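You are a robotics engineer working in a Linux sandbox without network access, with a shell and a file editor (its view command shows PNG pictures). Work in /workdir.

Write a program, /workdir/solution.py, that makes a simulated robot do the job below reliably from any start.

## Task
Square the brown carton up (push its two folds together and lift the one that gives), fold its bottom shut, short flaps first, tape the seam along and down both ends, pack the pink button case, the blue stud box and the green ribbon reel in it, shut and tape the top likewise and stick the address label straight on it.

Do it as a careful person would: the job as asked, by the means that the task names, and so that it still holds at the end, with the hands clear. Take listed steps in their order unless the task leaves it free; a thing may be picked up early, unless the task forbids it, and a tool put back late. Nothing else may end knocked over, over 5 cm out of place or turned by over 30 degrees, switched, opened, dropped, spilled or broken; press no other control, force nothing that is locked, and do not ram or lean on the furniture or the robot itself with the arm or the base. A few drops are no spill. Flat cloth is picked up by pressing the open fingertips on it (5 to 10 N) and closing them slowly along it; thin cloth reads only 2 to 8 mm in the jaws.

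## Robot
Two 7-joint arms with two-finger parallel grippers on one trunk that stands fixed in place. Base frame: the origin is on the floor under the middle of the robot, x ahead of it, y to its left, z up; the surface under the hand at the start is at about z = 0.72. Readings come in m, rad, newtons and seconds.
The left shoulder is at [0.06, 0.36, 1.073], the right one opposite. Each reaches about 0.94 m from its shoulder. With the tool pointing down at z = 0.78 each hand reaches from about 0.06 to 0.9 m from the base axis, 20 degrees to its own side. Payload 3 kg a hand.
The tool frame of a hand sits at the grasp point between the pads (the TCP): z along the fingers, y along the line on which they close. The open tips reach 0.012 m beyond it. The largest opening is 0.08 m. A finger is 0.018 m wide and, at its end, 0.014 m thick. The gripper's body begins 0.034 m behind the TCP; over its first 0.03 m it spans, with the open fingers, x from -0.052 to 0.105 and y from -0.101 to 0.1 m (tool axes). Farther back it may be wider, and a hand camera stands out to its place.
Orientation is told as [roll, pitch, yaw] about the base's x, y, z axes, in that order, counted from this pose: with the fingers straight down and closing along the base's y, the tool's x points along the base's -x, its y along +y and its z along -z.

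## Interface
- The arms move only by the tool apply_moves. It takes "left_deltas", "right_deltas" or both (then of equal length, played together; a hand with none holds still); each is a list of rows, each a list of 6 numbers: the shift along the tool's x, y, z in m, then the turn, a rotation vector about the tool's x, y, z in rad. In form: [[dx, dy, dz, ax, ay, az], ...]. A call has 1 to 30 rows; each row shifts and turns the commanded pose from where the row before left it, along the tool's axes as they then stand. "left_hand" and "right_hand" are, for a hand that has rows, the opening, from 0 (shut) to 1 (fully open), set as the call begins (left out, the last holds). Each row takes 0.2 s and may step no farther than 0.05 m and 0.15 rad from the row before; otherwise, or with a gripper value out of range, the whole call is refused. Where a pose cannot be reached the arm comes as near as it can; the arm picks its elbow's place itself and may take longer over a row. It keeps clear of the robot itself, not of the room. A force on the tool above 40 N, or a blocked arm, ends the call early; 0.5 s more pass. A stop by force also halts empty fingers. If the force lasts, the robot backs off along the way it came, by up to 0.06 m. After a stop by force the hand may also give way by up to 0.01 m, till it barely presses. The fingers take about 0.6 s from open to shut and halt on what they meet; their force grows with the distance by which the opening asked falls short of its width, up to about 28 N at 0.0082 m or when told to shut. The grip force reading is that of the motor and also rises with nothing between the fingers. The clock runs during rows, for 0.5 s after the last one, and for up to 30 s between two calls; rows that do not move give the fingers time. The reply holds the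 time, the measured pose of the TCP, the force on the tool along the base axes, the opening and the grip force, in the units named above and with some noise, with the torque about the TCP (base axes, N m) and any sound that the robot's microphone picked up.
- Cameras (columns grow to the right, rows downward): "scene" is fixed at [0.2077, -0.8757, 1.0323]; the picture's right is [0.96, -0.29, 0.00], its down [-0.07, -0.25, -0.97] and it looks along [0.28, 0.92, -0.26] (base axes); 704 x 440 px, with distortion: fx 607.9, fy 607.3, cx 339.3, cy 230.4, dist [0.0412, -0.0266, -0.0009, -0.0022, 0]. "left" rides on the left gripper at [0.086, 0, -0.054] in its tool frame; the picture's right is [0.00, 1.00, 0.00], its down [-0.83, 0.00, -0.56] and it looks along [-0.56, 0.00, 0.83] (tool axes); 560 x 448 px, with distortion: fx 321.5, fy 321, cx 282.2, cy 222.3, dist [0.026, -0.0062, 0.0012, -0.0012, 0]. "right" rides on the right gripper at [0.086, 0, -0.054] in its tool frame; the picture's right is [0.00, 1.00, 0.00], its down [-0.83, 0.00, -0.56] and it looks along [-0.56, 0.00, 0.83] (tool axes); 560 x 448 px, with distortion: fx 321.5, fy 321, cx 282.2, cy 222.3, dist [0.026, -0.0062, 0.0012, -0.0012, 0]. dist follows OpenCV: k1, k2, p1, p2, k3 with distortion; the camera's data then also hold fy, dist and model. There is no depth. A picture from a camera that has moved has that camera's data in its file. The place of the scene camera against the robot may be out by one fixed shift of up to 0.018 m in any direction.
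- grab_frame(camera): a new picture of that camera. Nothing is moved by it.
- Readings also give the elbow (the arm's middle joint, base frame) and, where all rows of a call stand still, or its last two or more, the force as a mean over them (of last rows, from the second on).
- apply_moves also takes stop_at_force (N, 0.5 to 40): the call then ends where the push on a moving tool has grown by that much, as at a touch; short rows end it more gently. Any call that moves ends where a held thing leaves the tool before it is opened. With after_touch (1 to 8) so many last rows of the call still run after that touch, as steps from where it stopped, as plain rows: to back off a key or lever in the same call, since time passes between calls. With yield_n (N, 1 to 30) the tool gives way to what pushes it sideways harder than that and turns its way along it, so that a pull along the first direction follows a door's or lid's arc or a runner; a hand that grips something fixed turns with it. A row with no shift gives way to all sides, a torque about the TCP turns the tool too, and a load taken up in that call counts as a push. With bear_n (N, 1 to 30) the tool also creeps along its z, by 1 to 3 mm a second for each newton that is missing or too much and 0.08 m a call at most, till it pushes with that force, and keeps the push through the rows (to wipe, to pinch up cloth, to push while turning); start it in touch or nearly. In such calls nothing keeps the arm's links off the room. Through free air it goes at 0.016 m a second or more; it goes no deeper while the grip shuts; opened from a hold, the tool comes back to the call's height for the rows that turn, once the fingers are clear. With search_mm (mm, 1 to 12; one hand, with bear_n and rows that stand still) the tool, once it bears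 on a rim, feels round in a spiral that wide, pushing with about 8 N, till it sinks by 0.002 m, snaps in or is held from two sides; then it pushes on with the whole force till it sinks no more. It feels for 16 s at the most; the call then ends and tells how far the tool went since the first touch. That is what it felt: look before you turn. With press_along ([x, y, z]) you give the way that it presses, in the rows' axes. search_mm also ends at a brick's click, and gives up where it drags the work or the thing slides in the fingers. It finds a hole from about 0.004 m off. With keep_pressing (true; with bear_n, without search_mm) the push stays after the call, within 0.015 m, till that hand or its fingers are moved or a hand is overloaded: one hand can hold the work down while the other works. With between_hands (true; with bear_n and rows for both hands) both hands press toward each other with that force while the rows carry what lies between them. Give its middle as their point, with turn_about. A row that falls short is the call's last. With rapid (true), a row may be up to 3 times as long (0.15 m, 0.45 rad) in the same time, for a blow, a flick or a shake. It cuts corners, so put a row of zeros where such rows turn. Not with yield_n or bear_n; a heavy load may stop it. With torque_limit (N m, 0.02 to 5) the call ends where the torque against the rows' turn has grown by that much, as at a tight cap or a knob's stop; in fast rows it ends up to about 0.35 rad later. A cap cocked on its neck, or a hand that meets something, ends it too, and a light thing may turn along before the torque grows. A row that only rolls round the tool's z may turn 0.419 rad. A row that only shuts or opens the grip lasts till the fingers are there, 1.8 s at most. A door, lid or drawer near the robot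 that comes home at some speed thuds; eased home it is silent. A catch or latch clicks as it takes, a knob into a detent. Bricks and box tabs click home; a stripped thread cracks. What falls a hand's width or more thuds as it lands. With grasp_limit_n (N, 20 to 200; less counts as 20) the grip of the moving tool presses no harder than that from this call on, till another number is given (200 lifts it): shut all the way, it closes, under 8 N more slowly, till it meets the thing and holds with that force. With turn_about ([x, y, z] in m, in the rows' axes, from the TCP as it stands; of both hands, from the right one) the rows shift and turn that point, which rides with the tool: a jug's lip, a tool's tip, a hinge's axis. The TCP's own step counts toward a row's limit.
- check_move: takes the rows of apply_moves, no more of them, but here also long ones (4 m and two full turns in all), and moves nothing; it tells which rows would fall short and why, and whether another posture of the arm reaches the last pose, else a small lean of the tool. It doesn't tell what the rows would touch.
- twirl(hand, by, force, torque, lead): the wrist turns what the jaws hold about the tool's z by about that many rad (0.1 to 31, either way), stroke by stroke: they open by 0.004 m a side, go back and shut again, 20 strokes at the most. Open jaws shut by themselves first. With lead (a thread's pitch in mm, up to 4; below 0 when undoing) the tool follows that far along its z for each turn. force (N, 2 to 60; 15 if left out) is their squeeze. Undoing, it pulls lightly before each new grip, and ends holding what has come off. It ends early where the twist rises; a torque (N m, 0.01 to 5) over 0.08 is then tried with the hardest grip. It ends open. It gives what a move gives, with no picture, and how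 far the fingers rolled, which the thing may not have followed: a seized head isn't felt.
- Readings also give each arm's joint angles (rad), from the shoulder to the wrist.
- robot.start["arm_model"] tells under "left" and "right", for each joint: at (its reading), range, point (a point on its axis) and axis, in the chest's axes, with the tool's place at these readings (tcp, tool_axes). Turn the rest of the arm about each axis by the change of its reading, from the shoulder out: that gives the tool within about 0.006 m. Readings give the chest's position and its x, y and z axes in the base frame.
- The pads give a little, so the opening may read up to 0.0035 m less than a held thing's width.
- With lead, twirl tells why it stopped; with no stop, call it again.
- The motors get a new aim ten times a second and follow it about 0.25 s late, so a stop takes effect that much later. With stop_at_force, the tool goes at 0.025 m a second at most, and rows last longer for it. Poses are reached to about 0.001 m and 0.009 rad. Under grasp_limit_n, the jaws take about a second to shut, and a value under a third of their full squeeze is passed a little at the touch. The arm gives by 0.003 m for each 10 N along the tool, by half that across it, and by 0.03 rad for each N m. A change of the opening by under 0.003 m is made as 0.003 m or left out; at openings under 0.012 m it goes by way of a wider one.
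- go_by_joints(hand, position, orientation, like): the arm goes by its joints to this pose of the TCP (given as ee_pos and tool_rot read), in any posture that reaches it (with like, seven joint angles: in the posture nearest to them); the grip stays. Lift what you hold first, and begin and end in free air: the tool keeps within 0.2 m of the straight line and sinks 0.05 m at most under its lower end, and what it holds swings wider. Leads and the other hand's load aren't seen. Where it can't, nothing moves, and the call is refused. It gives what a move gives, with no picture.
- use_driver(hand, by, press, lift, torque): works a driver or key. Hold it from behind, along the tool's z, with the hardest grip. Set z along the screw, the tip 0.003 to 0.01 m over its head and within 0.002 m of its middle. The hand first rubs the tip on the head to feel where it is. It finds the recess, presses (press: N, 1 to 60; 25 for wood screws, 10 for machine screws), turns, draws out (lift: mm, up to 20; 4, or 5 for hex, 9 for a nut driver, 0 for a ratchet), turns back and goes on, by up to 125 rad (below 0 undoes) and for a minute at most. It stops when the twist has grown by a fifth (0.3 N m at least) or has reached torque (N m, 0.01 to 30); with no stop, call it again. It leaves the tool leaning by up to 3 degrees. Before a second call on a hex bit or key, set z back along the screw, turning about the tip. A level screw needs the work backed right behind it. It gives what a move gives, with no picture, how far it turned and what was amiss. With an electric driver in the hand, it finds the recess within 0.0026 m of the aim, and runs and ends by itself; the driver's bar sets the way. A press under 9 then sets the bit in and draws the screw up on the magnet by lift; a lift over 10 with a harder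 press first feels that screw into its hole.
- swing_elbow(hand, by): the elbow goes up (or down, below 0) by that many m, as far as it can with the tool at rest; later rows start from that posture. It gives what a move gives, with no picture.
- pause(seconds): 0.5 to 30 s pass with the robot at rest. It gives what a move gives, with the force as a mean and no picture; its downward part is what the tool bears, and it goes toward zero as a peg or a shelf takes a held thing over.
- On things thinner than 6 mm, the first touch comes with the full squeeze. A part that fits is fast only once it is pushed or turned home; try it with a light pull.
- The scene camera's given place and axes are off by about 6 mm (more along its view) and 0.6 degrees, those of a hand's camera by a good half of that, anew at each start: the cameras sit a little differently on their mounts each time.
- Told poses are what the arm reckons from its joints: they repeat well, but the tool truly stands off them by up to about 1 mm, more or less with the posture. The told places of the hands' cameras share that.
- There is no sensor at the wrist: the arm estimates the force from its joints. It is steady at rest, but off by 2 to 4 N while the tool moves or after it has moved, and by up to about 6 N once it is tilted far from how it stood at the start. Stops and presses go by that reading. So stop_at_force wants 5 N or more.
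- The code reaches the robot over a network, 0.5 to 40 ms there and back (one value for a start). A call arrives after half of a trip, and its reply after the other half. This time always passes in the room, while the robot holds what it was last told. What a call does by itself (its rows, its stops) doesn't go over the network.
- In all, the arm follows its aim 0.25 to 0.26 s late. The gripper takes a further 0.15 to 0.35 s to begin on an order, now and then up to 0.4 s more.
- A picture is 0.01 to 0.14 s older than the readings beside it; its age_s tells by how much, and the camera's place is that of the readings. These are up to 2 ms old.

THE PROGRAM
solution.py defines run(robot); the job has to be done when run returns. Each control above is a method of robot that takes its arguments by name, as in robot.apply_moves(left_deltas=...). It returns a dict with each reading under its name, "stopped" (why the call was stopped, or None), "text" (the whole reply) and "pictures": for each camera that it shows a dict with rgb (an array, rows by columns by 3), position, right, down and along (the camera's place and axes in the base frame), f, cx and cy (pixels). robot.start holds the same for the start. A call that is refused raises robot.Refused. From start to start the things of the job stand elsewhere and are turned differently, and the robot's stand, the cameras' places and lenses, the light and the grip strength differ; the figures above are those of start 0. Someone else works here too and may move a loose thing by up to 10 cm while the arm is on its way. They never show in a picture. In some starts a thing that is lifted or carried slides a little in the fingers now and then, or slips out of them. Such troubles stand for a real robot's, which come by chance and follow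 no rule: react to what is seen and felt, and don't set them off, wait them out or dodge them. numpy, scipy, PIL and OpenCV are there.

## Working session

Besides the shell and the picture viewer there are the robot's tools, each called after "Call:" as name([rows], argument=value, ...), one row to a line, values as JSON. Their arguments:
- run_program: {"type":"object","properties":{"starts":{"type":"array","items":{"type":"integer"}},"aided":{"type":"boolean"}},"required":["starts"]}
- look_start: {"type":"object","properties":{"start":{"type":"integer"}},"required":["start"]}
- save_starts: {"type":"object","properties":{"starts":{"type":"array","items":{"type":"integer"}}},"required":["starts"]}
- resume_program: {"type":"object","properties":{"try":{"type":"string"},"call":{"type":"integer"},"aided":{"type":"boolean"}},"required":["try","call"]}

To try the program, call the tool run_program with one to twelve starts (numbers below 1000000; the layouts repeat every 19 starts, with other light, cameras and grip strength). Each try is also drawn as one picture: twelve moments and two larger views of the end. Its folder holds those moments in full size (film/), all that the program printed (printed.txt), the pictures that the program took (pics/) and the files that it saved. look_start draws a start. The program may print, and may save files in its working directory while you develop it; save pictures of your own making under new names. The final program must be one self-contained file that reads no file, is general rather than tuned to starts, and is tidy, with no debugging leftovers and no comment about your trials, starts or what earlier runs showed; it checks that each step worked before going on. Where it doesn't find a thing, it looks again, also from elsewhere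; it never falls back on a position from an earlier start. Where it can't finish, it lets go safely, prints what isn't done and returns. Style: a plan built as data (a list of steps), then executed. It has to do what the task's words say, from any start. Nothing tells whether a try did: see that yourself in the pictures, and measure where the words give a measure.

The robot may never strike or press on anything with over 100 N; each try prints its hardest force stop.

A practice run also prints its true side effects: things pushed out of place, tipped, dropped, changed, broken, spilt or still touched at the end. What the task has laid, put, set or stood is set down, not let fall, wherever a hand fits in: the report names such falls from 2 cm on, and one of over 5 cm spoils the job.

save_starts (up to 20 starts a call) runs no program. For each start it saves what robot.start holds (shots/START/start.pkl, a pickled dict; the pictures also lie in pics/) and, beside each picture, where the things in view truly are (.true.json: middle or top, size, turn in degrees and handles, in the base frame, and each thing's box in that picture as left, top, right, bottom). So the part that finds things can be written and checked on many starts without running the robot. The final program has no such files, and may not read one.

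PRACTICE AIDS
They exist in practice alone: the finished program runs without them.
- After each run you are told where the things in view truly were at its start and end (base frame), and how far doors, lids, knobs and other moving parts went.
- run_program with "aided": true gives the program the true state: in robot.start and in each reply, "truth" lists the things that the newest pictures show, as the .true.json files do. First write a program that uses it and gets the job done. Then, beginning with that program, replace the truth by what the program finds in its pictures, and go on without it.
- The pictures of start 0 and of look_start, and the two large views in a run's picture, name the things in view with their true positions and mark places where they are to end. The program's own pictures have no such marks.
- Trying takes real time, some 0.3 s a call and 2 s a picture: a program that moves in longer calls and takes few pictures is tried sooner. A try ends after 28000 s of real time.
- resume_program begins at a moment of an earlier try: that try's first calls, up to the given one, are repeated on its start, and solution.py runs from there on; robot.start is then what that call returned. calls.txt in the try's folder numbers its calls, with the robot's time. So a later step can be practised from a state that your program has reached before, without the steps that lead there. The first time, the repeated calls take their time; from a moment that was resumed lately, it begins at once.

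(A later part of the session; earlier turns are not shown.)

View /tmp/m.png

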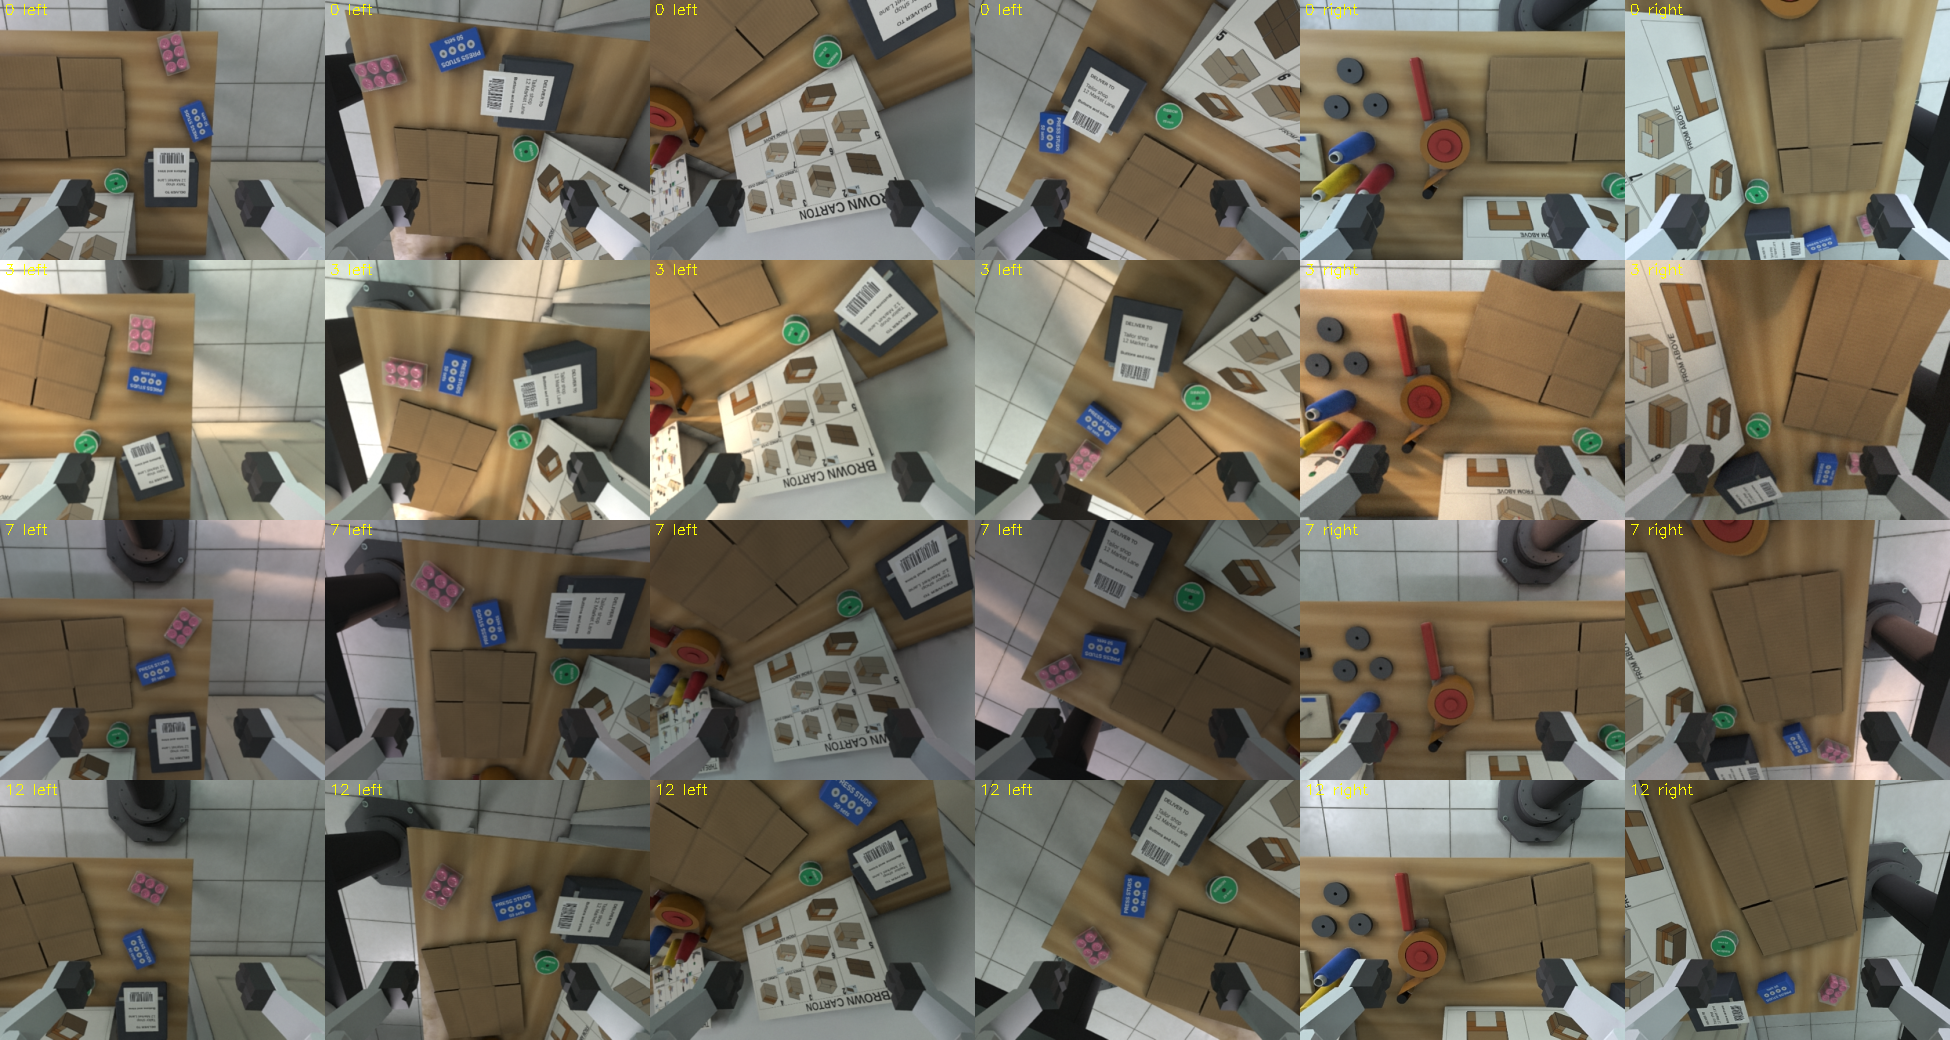

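```bash
cd /workdir; wc -l src/*; cat src/a_math.py src/b_arm.py
```

```text
    108 src/a_math.py
    163 src/b_arm.py
    330 src/c_rig.py
     12 src/d_see.py
     89 src/e_things.py
    329 src/f_motions.py
    145 src/g_layout.py
    272 src/k_job.py
      3 src/lg.sh
      3 src/mk.sh
     93 src/off.py
      0 src/old
    765 src/truth19.pkl
     79 src/x_aided.py
     98 src/y_log.py
   2489 total
import copy
import itertools
import math
from collections import namedtuple

import cv2
import numpy as np
from scipy.optimize import least_squares
from scipy.spatial.transform import Rotation

# ---------------------------------------------------------------- poses (4 x 4, metres and degrees)

X, Y, Z = np.eye(3)
HANDS = ("left", "right")
SIDE = {"left": 1, "right": -1}
OTHER = {"left": "right", "right": "left"}


def vec(*values):
    return np.array(values, float)


def sin(degrees):
    return math.sin(math.radians(degrees))


def cos(degrees):
    return math.cos(math.radians(degrees))


def pose(position, axes):
    result = np.eye(4)
    result[:3, :3], result[:3, 3] = axes, position
    return result


def shift(x=0.0, y=0.0, z=0.0):
    return pose((x, y, z), np.eye(3))


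def turn(axis, degrees):
    return pose(0, Rotation.from_rotvec(axis * math.radians(degrees)).as_matrix())


def place(x, y, z, yaw):
    return shift(x, y, z) @ turn(Z, yaw)


def yaw_of(frame):
    return math.degrees(math.atan2(frame[1, 0], frame[0, 0]))


def carry(frame, points):
    return np.asarray(points, float) @ frame[:3, :3].T + frame[:3, 3]


def difference(start, end):
    """Shift and rotation vector that lead from one pose to another, in the first one's axes."""
    step = np.linalg.inv(start) @ end
    return np.r_[step[:3, 3], Rotation.from_matrix(step[:3, :3]).as_rotvec()]


def apart(first, second, lever=0.1):
    """How far two poses differ, for points that lie a lever's length from their origins."""
    delta = difference(first, second)
    return np.linalg.norm(delta[:3]) + lever * np.linalg.norm(delta[3:])


def blend(start, end, part):
    delta = difference(start, end) * part
    return start @ pose(delta[:3], Rotation.from_rotvec(delta[3:]).as_matrix())


def subdivide(starts, paths, step, angle):
    """Cuts the paths of one or both hands into equally many small steps."""
    result = {hand: [] for hand in paths}
    last = dict(starts)
    for index in range(max(len(path) for path in paths.values())):
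        goals = {hand: path[min(index, len(path) - 1)] for hand, path in paths.items()}
        deltas = {hand: difference(last[hand], goals[hand]) for hand in paths}
        count = max(max(np.linalg.norm(d[:3]) / step, np.linalg.norm(d[3:]) / angle) for d in deltas.values())
        count = max(1, math.ceil(count - 1e-6))
        for hand, delta in deltas.items():
            for part in np.arange(1, count + 1) / count:
                result[hand].append(last[hand] @ pose(delta[:3] * part, Rotation.from_rotvec(delta[3:] * part).as_matrix()))
        last = goals
    return result


DOWN = turn(Y, 180)
TIP = 0.012
FINGER_HALF_WIDTH = 0.009
FINGER_THICKNESS = 0.015
FULL_GAP = 0.08


def fingertip(x=0.0, y=0.0):
    """Leads from a point of the fingertips' end plane to the TCP."""
    return shift(-x, -y, -TIP)


def pointing(frame, spin=0, x=0.0, y=0.0):
    """Tool pose that points down a frame's z and has a point of the fingertips at its origin."""
    return frame @ turn(Z, spin) @ DOWN @ fingertip(x, y)


def raised(frame, height):
    return shift(z=height) @ frame


# ---------------------------------------------------------------- model of the arms

LINKS = [(0, 0, 0), (0, 0, -1), (0, 0.316, 1), (0.0825, 0, 1), (-0.0825, 0.384, -1), (0, 0, 1), (0.088, 0, 1)]
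FLANGE_TO_TCP = 0.207
JOINT_LOW = vec(-2.862, -1.728, -2.862, 0.105, -2.862, -0.576, -3.648)
JOINT_HIGH = vec(2.862, 1.728, 2.862, 3.037, 2.862, 3.124, 2.077)
RIGHT_LINKS = [np.array(balls) for balls in (
    [(0, -.07, 0, .06), (0, -.02, 0, .06), (0, 0, -.12, .06), (0, 0, -.18, .062), (0, 0, -.26, .08)],
    [(0, 0, .02, .06), (0, 0, .07, .06), (0, -.07, .03, .055), (0, -.12, 0, .058), (0, -.17, 0, .058)],
    [(0, 0, -.06, .055), (0, 0, -.1, .058), (.04, .03, -.035, .055), (.0825, .06, 0, .053), (.0825, .02, 0, .053)],
    [(0, 0, .02, .053), (0, 0, .06, .053), (-.04, .035, .03, .055), (-.0825, .105, 0, .058), (-.0825, .06, 0, .055)],
    [(0, 0, -.22, .056), (0, .047, -.18, .05), (0, 0, -.17, .055), (0, .062, -.135, .05), (0, .072, -.09, .048),
     (0, .078, -.05, .049), (0, .045, 0, .05), (0, .08, 0, .052)],
    [(0, 0, 0, .05), (.045, .015, 0, .05), (.088, .05, 0, .056), (.088, -.01, 0, .05)],
    [(0, 0, .075, .046), (.035, .035, .082, .028), (.048, .048, .085, .022)])]
LINK_BALLS = {"right": RIGHT_LINKS,
              "left": [balls * ((1, 1, -1, 1) if index % 2 else (1, -1, 1, 1)) for index, balls in enumerate(RIGHT_LINKS)]}
BASE_BALLS, UPPER_ARM_BALLS, FOREARM_BALLS, WRIST_BALLS, ARM_BALLS = 5, 15, 26, 32, 35
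HAND_BALLS = np.array(
    [(0, y, -.054, .021) for y in np.linspace(-.083, .083, 7)] + [(0, y, -.08, .03) for y in np.linspace(-.072, .072, 5)]
    + [(-.037, y, z, .017) for y in (-.004, .004) for z in (-.06, -.075)]
    + [(x, y, z, .015) for x, z in ((.083, -.07), (.101, -.058)) for y in (-.01, .01)] + [(.055, 0, -.095, .016)])
NOTHING = np.zeros((0, 4))


def joint_signs(hand):
    mirror = -SIDE[hand]
    return vec(mirror, 1, mirror, -1, mirror, -1, mirror), vec(0, 0, 0, 0, 0, math.pi, mirror * math.pi / 4)


def shoulder(hand):
    return vec(0.06, 0.36 * SIDE[hand], 1.073)


def hand_mount(hand):
    return turn(Z, 180 + 45 * SIDE[hand])[:3, :3]


def link_step(index, angles):
    length, offset, twist = LINKS[index]
    tilt = np.array([[1, 0, 0], [0, 0, -twist], [0, twist, 0]]) if twist else np.eye(3)
    spin = np.zeros((len(angles), 3, 3))
    spin[:, 0, 0] = spin[:, 1, 1] = np.cos(angles)
    spin[:, 1, 0] = np.sin(angles)
    spin[:, 0, 1], spin[:, 2, 2] = -spin[:, 1, 0], 1
    return X * length + tilt[:, 2] * offset, tilt @ spin


def link_frames(hand, joints):
    """Origins and axes of the seven links and the tool, for rows of joint angles."""
    signs, zero = joint_signs(hand)
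    angles = np.atleast_2d(joints) * signs + zero
    origin, axes, frames = shoulder(hand)[None], np.eye(3)[None], []
    for index in range(7):
        offset, rotation = link_step(index, angles[:, index])
        origin, axes = origin + axes @ offset + np.zeros((len(angles), 1)), axes @ rotation
        frames.append((origin, axes))
    return frames + [(origin + axes[:, :, 2] * FLANGE_TO_TCP, axes @ hand_mount(hand))]


def tool_pose(hand, joints):
    origin, axes = link_frames(hand, joints)[-1]
    return pose(origin[0], axes[0])


def finger_balls(gap):
    return np.array([(0, side * (gap / 2 + y), z, radius) for side in (-1, 1)
                     for y, z, radius in ((.007, .003, .009), (.014, -.02, .013))])


def placed_balls(origins, axes, balls):
    result = np.empty((len(origins), len(balls), 4), np.float32)
    result[..., :3], result[..., 3] = origins[:, None] + balls[:, :3] @ axes.swapaxes(1, 2), balls[:, 3]
    return result


def arm_balls(hand, joints, extra=NOTHING):
    """Balls that enclose the arm, the hand and whatever extra rides with the tool."""
    groups = LINK_BALLS[hand] + [np.vstack([HAND_BALLS, extra])]
    return np.concatenate([placed_balls(*frame, balls) for frame, balls in zip(link_frames(hand, joints), groups)], 1)


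def ball_gap(first, second):
    a, b = first[..., :3], second[..., :3]
    squares = (a * a).sum(-1)[..., None] + (b * b).sum(-1)[..., None, :] - 2 * a @ b.swapaxes(-1, -2)
    return ((np.sqrt(np.abs(squares)) - second[..., None, :, 3]).min(-1) - first[..., 3]).min(-1)


def own_gap(balls):
    """How far the wrist, the hand and its load stay from their own arm."""
    gap = ball_gap(balls[..., ARM_BALLS:, :], balls[..., :UPPER_ARM_BALLS, :])
    gap = np.minimum(gap, ball_gap(balls[..., FOREARM_BALLS:ARM_BALLS, :], balls[..., :BASE_BALLS, :]))
    load = balls[..., ARM_BALLS + len(HAND_BALLS):, :]
    return np.minimum(gap, ball_gap(load, balls[..., :FOREARM_BALLS + 2, :])) if load.shape[-2] else gap


def joint_margin(joints):
    return np.minimum(joints - JOINT_LOW, JOINT_HIGH - joints).min(-1)


def postures(hand, target, margin=0.2, count=120):
    """All joint angles that reach a pose, sampled along the last joint."""
    signs, zero = joint_signs(hand)
    last = np.linspace(JOINT_LOW[6] + margin, JOINT_HIGH[6] - margin, count) * signs[6] + zero[6]
    offset, rotation = link_step(6, last)
    axes6 = target[:3, :3] @ hand_mount(hand).T @ rotation.transpose(0, 2, 1)
    back = shoulder(hand) - (target[:3, 3] - FLANGE_TO_TCP * target[:3, 2] - axes6 @ offset)
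    upper, fore, knee = LINKS[2][1], LINKS[4][1], LINKS[3][0]
    a, b = math.hypot(upper, knee), math.hypot(fore, knee)
    found = []
    with np.errstate(invalid="ignore"):
        elbow = np.arccos((a * a + b * b - (back ** 2).sum(1)) / (2 * a * b))
        elbow += math.atan2(upper, knee) + math.atan2(fore, knee) - 2 * math.pi
        across = np.sign(knee - knee * np.cos(elbow) - upper * np.sin(elbow))
        along = knee * np.sin(elbow) - upper * np.cos(elbow) - fore
        back6 = np.einsum("nji,nj->ni", axes6, back)
        rise = np.arcsin(along / np.hypot(back6[:, 0], back6[:, 1]))
        for bend in (rise, math.pi - rise):
            bend = (bend - np.arctan2(back6[:, 1], back6[:, 0]) + 1) % (2 * math.pi) - 1
            axes5 = axes6 @ link_step(5, bend)[1].transpose(0, 2, 1)
            back5 = np.einsum("nji,nj->ni", axes5, back)
            twist = np.arctan2(-back5[:, 1] * across, back5[:, 0] * across)
            axes3 = axes5 @ link_step(4, twist)[1].transpose(0, 2, 1) @ link_step(3, elbow)[1].transpose(0, 2, 1)
            for s in (1, -1):
                found.append(np.stack([np.arctan2(s * axes3[:, 1, 2], s * axes3[:, 0, 2]), s * np.arccos(axes3[:, 2, 2]),
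                                       np.arctan2(s * axes3[:, 2, 1], -s * axes3[:, 2, 0]), elbow, twist, bend, last], 1))
    joints = (np.vstack(found) - zero) * signs
    return joints[joint_margin(joints) > margin]


def joint_step(hand, joints, target):
    """A damped least-motion step toward a pose that spares joints at their limits; gives the joints and the former error."""
    frames = link_frames(hand, joints)
    tcp, axes = frames[-1]
    spins = np.stack([frame[1][:, :, 2] for frame in frames[:7]], 1) * joint_signs(hand)[0][:, None]
    levers = tcp[:, None] - np.stack([frame[0] for frame in frames[:7]], 1)
    columns = np.concatenate([np.cross(spins, levers), spins], -1)
    error = np.c_[target[:3, 3] - tcp, np.cross(axes.transpose(0, 2, 1), target[:3, :3].T).sum(1) / 2]
    for _ in range(2):
        change = (columns @ np.linalg.solve(columns.transpose(0, 2, 1) @ columns + 2e-5 * np.eye(6), error[..., None]))[..., 0]
        change /= np.maximum(1, np.abs(change).max(1, keepdims=True) / 0.3)
        beyond = (joints + change < JOINT_LOW + 0.03) | (joints + change > JOINT_HIGH - 0.03)
        if not beyond.any():
            break
        columns[beyond] = 0
    return joints + change, np.linalg.norm(error * (1, 1, 1, 0.2, 0.2, 0.2), axis=1)


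def follow(hand, joints, path):
    """Joint angles along a path of small steps, as the arm finds them, from each first posture that gets through."""
    ways = np.array(np.atleast_2d(joints), float)[:, None]
    for target in path:
        joints, error = joint_step(hand, ways[:, -1], target)
        for _ in range(4):
            far = error > 0.004
            if far.any():
                joints[far], error[far] = joint_step(hand, joints[far], target)
        ways = np.concatenate([ways, joints[:, None]], 1)[(error <= 0.004) & (joint_margin(joints) > 0)]
        if not len(ways):
            break
    return wayswc: src/old: Is a directory
```

```bash
cd /workdir; cat src/c_rig.py src/d_see.py
```

```text
# ---------------------------------------------------------------- obstacles and motion

class Trouble(Exception):
    """A step did not go as it should."""


def require(condition, complaint):
    if not condition:
        raise Trouble(complaint)


Box = namedtuple("Box", "frame half")
Leg = namedtuple("Leg", "poses step gap hold", defaults=(0.02, None, 0))
Motion = namedtuple("Motion", "legs work note onward", defaults=((), None, {}))
STAND = [Box(shift(-0.1, 0, 0.54), vec(0.27, 0.6, 0.2)), Box(shift(-0.167, 0, 1.2), vec(0.05, 0.05, 0.5)),
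         Box(shift(-0.09, 0, 1.55), vec(0.12, 0.06, 0.12))]
CREEP, GENTLE = 0.0018, 0.006
ROOMY = 0.04
TRAVEL_GAP = 0.028
ARMS_APART = 0.005
ELBOW_LEVER = 0.3
JOINT_WEIGHTS = vec(1, 1, 0.8, 0.8, 0.5, 0.4, 0.2)
REST = vec(-0.2, -0.6, 0, 2.45, 0, 1.29, -0.2)


def box_gap(balls, boxes):
    """Least distance of each set of balls from the boxes."""
    gap = np.full(balls.shape[:-2], 1.0)
    flat = balls.reshape(-1, 4)
    for frame, half in boxes if len(flat) else ():
        beyond = np.abs((flat[:, :3] - frame[:3, 3]) @ frame[:3, :3]).T - half[:, None]
        outside = np.maximum(beyond, 0)
        distance = np.sqrt((outside * outside).sum(0)) + np.minimum(beyond.max(0), 0) - flat[:, 3]
        gap = np.minimum(gap, distance.reshape(balls.shape[:-1]).min(-1))
    return gap


def paths_of(legs):
    """Each hand's poses through the legs; a hand that a pose doesn't name stays where it is."""
    poses = [each for leg in legs for each in leg.poses]
    now = {hand: next(each[hand] for each in poses if hand in each) for hand in HANDS if any(hand in each for each in poses)}
    paths = {hand: [] for hand in now}
    for each in poses:
        now.update(each)
        for hand in now:
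            paths[hand].append(now[hand])
    return paths


def with_lead_in(motion, keep):
    """Where a first pose is too near the shoulder to be taken by the joints, the motion begins farther out."""
    first = {hand: path[0] for hand, path in paths_of(motion.legs).items()}
    entry = dict(first)
    for hand, target in first.items():
        outward = (target @ shift(z=-FLANGE_TO_TCP))[:2, 3] - shoulder(hand)[:2]
        for distance in () if hand in keep else (0, 0.025, 0.05, 0.075):
            entry[hand] = shift(*outward * distance / np.linalg.norm(outward)) @ target
            if len(postures(hand, entry[hand])) >= 30:
                break
        else:
            entry[hand] = target
    return motion._replace(legs=[motion.legs[0]._replace(poses=[entry, first] + motion.legs[0].poses)] + motion.legs[1:])


def merit(first, second, between=1.0):
    return min(first[0], second[0], between, ROOMY) + first[1] + second[1]


class Rig:
    """The robot, with what is known of the room around it."""

    def __init__(self, robot):
        self.robot = robot
        self.reading = dict(robot.start)
        self.aim = {hand: self.measured(hand) for hand in HANDS}
        self.load = {hand: NOTHING for hand in HANDS}
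        self.obstacles = {"stand": STAND}
        self.sounds = []
        self.random = np.random.default_rng(0)

    def call(self, control, **arguments):
        try:
            reply = getattr(self.robot, control)(**arguments)
        except self.robot.Refused as refusal:
            raise Trouble(f"the robot refused {control}: {refusal}") from refusal
        self.reading.update(reply)
        self.sounds += [sound.strip() for sound in str(reply.get("heard", "")).split(",") if sound]
        return reply

    def measured(self, hand):
        axes = Rotation.from_euler("xyz", self.reading[hand + "_tool_rot"]).as_matrix()
        return pose(self.reading[hand + "_ee_pos"], axes) @ DOWN

    def joints(self, hand):
        return vec(*self.reading[hand + "_joint angles"])

    def force(self, hand):
        return vec(*self.reading[hand + "_wrist_force"])

    def give(self, hand):
        """How far a hand is pushed off its aim."""
        return (self.measured(hand) - self.aim[hand])[:3, 3]

    def gap(self, hand):
        return self.reading[hand + "_finger_gap"]

    def wait(self, seconds):
        self.call("pause", seconds=seconds)

    def move(self, paths, gap=None, step=0.035, bumps=2):
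        """Plays tool paths, {hand: [pose, ...]}. Where a slow one is stopped at a touch, it creeps on from there."""
        steps = subdivide(self.aim, paths, step, min(0.12, 0.03 + 5 * step))
        for first in range(0, max(map(len, steps.values())), 30):
            parts, arguments = {hand: poses[first:first + 30] for hand, poses in steps.items()}, {}
            for hand, part in parts.items():
                arguments[hand + "_deltas"] = [difference(a, b).tolist() for a, b in zip([self.aim[hand]] + part, part)]
                if gap is not None:
                    arguments[hand + "_hand"] = gap / FULL_GAP
            reply = self.call("apply_moves", **arguments)
            if reply["stopped"] or "out of reach" in reply["text"]:
                self.aim = {hand: self.measured(hand) for hand in HANDS}
                require(bumps and step <= GENTLE and "force" in str(reply["stopped"]), reply["stopped"] or "a pose was out of reach")
                row = first + np.argmin(sum(vec(*(apart(self.aim[hand], each) for each in part)) for hand, part in parts.items()))
                self.move({hand: poses[row:row + 3] for hand, poses in steps.items()}, gap, CREEP, 0)
                self.move({hand: poses[row + 3:] or poses[-1:] for hand, poses in steps.items()}, gap, step, bumps - 1)
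                return
            self.aim.update({hand: part[-1] for hand, part in parts.items()})

    def boxes(self, without=()):
        return [box for name, boxes in self.obstacles.items() if name not in without for box in boxes]

    def balls(self, hand, joints=None, gap=None):
        fingers = finger_balls(self.gap(hand) if gap is None else gap)
        return arm_balls(hand, self.joints(hand) if joints is None else joints, np.vstack([fingers, self.load[hand]]))

    def tool_gap(self, balls, work=()):
        """Distance of a hand's balls from the room. At work, the hand may touch the work and its fingers the table."""
        body = len(HAND_BALLS)
        return np.minimum(box_gap(balls[..., :body, :], self.boxes(work)),
                          box_gap(balls[..., body:, :], self.boxes((*work, "table") if work else ())))

    def widest(self, hand, motion):
        gaps = [leg.gap for leg in motion.legs if leg.gap is not None and hand in leg.poses[-1]]
        return max(gaps, default=self.gap(hand))

    def hand_balls(self, motion):
        """The balls of each hand alone along a motion."""
        for hand, path in paths_of(motion.legs).items():
            poses = np.array(subdivide({hand: path[0]}, {hand: path + motion.onward.get(hand, [])}, 0.02, 0.15)[hand])
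            balls = np.vstack([HAND_BALLS, finger_balls(self.widest(hand, motion)), self.load[hand]])
            yield placed_balls(poses[:, :3, 3], poses[:, :3, :3], balls)

    def hand_gap(self, motion):
        """Distance of the hands alone from the room: a quick test before the arms are planned."""
        return min(self.tool_gap(balls, motion.work).min() for balls in self.hand_balls(motion))

    def sweeps(self, hand, first, steps, gap, work):
        """Follows a path from each first posture; gives (clearance, ease, posture, balls on the way), the best first."""
        found = []
        for joints in follow(hand, first, steps):
            balls = self.balls(hand, joints, gap)
            if not found:
                hand_room = min(self.tool_gap(balls[:, ARM_BALLS:], work).min(),
                                box_gap(balls[:, WRIST_BALLS:ARM_BALLS], self.boxes(work)).min())
            room = min(hand_room, box_gap(balls[:, BASE_BALLS:WRIST_BALLS], self.boxes()).min(), own_gap(balls).min())
            room = min(room, ELBOW_LEVER * (JOINT_HIGH[3] - joints[:, 3].max()) - 0.004)
            margin, swing = joint_margin(joints).min(), np.abs(np.diff(joints, axis=0)).max()
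            ease = (0.03 * min(margin, 0.4) + 0.1 * min(margin, 0.1) - 0.02 * max(swing - 0.4, 0)
                    - 0.001 * np.abs(joints[0] - self.joints(hand)).sum())
            found.append((room, ease, joints[0], balls))
        return sorted(found, key=lambda sweep: -min(sweep[0], ROOMY) - sweep[1])

    def rate(self, motion, keep=()):
        """The clearance that a motion leaves, and the best postures to begin it in; a hand without a part goes to rest.

        The hands in keep stay in the postures that they have.
        """
        paths = paths_of(motion.legs)
        starts = {hand: self.aim[hand] if hand in keep else path[0] for hand, path in paths.items()}
        steps = subdivide(starts, paths, 0.03, 0.14)
        sweeps = []
        for hand, path in paths.items():
            first = self.joints(hand)[None] if hand in keep else postures(hand, starts[hand])
            onward = subdivide({hand: path[-1]}, {hand: motion.onward.get(hand, path[-1:])}, 0.03, 0.14)[hand]
            first = first[::max(1, len(first) // 16)]
            sweeps.append(self.sweeps(hand, first, steps[hand] + onward, self.widest(hand, motion), motion.work) if len(first) else [])
            if not sweeps[-1]:
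                return -1.0, None
        together = len(steps[hand]) + 1
        hands = (*paths, OTHER[hand])[:2]
        if len(paths) == 1:
            sweeps.append([(1.0, 0.0, REST, self.balls(OTHER[hand], None if OTHER[hand] in keep else REST))])
        best = (-9, None, None)
        for a, b in sorted(itertools.product(*sweeps), key=lambda pair: -merit(*pair)):
            if merit(a, b) <= best[0]:
                break
            between = ball_gap(a[3][:together, BASE_BALLS:], b[3][:together, BASE_BALLS:]).min() - ARMS_APART
            if merit(a, b, between) > best[0]:
                goals = {hand: sweep[2] for hand, sweep in zip(hands, (a, b)) if hand not in keep}
                best = (merit(a, b, between), min(a[0], b[0], between), goals)
        return best[1:]

    def choose(self, motions, keep=(), enough=ROOMY / 2, tries=10):
        """The first motion that leaves enough room, else the roomiest: (clearance, postures, motion)."""
        motions = list(motions)
        quick = [min(self.hand_gap(motion), enough) for motion in motions]
        best = (-1.0, None, None)
        for index in np.argsort(-np.round(quick, 3), kind="stable")[:tries]:
            if best[0] >= quick[index] - 0.002:
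                break
            motion = with_lead_in(motions[index], keep)
            room, goals = self.rate(motion, keep)
            if room > best[0]:
                best = (room, goals, motion)
        return best

    def clearance(self, hand, joints, others):
        balls = self.balls(hand, joints)
        return np.minimum.reduce([box_gap(balls[:, BASE_BALLS:], self.boxes()), own_gap(balls), ball_gap(balls, others)])

    def route(self, hand, goal, standing, attempts):
        """Joint angles to pass on a clear way to one arm's goal, or None: two random trees are grown till they meet."""
        start, others = standing[hand], self.balls(OTHER[hand], standing[OTHER[hand]])[0]
        ends = np.array([start, goal])
        end_room = self.clearance(hand, ends, others)
        if ball_gap(self.balls(hand, goal), others)[0] < TRAVEL_GAP:
            return None

        def advance(first, last):
            """The farthest clear point on a straight leg; near a tight end the way may be as tight as that end."""
            leg = np.linspace(first, last, int(np.abs(last - first).max() / 0.04) + 2)
            away = np.abs(leg[:, None] - ends).max(-1)
            needed = np.minimum(TRAVEL_GAP, (end_room - 0.002 + 0.04 * away).min(1))
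            blocked = np.flatnonzero(self.clearance(hand, leg, others) < needed)
            return leg[max(blocked[0] - 2, 0)] if len(blocked) else last

        def reaches(first, last):
            return advance(first, last) is last

        def grow(tree, target):
            branch = min(tree, key=lambda nodes: np.linalg.norm((nodes[-1] - target) * JOINT_WEIGHTS))
            tree.append(branch + [advance(branch[-1], target)])
            return tree[-1]

        if reaches(start, goal):
            return [goal]
        trees = [[start]], [[goal]]
        for attempt in range(attempts):
            around = (start, goal, REST, (start + goal) / 2)[self.random.integers(4)]
            sample = around + self.random.normal(size=7) * self.random.uniform(0.15, 0.8)
            own = grow(trees[attempt % 2], np.clip(sample, JOINT_LOW + 0.25, JOINT_HIGH - 0.25))
            other = grow(trees[1 - attempt % 2], own[-1])
            if other[-1] is own[-1]:
                way = own + other[-2::-1] if attempt % 2 == 0 else other + own[-2::-1]
                short = [0]
                while short[-1] < len(way) - 1:
                    short.append(next((k for k in range(len(way) - 1, short[-1] + 1, -1) if reaches(way[short[-1]], way[k])),
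                                      short[-1] + 1))
                return [way[k] for k in short[1:]]
        return None

    def travel(self, hand, route):
        """Goes by the joints, in legs short enough to stay on the checked way; by rows where a leg is refused."""
        for end in route:
            legs = np.linspace(self.joints(hand), end, math.ceil(np.abs(end - self.joints(hand)).max()) + 1)[1:]
            for joints in np.clip(legs, JOINT_LOW + 0.2, JOINT_HIGH - 0.2):
                target = tool_pose(hand, joints)
                try:
                    reply = self.call("go_by_joints", hand=hand, position=target[:3, 3].tolist(), like=joints.tolist(),
                                      orientation=Rotation.from_matrix((target @ DOWN)[:3, :3]).as_euler("xyz").tolist())
                except Trouble:
                    self.move({hand: [tool_pose(hand, between) for between in np.linspace(self.joints(hand), joints, 10)[1:]]})
                    continue
                if reply["stopped"]:
                    self.aim = {each: self.measured(each) for each in HANDS}
                    raise Trouble(reply["stopped"])
                self.aim[hand] = target

    def routes(self, order, attempts):
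        standing, routes = {hand: self.joints(hand) for hand in HANDS}, []
        for hand, goal in order:
            ways = [way for way in (self.route(hand, goal, standing, attempts) for _ in range(3 if attempts else 1)) if way]
            if not ways:
                return None
            routes.append((hand, min(ways, key=lambda way: np.abs(np.diff([standing[hand], *way], axis=0) * JOINT_WEIGHTS).sum())))
            standing[hand] = goal
        return routes

    def take_postures(self, goals):
        """Brings the arms to joint goals one after the other, in an order for which there is a way, a straight one if possible."""
        goals = {hand: goal for hand, goal in goals.items() if goal is not REST or np.abs(self.joints(hand) - REST).max() > 0.2}
        if not goals:
            return
        orders = [list(goals.items()), list(goals.items())[::-1]][:len(goals)]
        orders += [[(hand, REST)] + order for order in orders for hand, _ in order[1:]]
        routes = next(filter(None, (self.routes(order, attempts) for attempts in (0, 40, 400) for order in orders)), None)
        require(routes, "the arms find no way to their places")
        for hand, route in routes:
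            self.travel(hand, route)

    def park(self, *hands):
        self.take_postures({hand: REST for hand in hands})

    def prepare(self, motions, keep=(), least=0.0, **limits):
        """Chooses among motions and brings the hands to the first poses of the chosen one."""
        room, goals, motion = self.choose(motions, keep, **limits)
        if room < least:
            raise Trouble("there is no room for the hands")
        for _ in range(3):
            self.take_postures(goals)
            goals = {hand: joints for hand, joints in goals.items() if np.abs(self.joints(hand) - joints).max() > 0.2}
            if not goals or self.rate(motion, HANDS)[0] > min(room, ROOMY / 2) - 0.005:
                return motion
        raise Trouble("the arms don't take the postures that they need")

    def play(self, legs):
        for leg in legs:
            self.move(paths_of([leg]), leg.gap, leg.step)
            if leg.hold:
                self.wait(leg.hold)

    def perform(self, motions, **limits):
        motion = self.prepare(motions, **limits)
        self.play(motion.legs)
        return motion

    def picture(self, camera):
        return self.call("grab_frame", camera=camera)["pictures"][camera]


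# ---------------------------------------------------------------- cameras

TABLE = 0.72
CAMERA_MOUNT = shift(0.0865, 0, -0.0535) @ turn(Y, -34.1) @ turn(Z, 90)


def viewpoint(target, distance, tilt, yaw):
    """Tool pose whose camera sees the target from that far, tilted from the vertical toward the yaw's direction."""
    camera = place(*target, yaw) @ turn(Y, -tilt) @ DOWN @ turn(Z, 90) @ shift(z=-distance)
    return camera @ np.linalg.inv(CAMERA_MOUNT)
```

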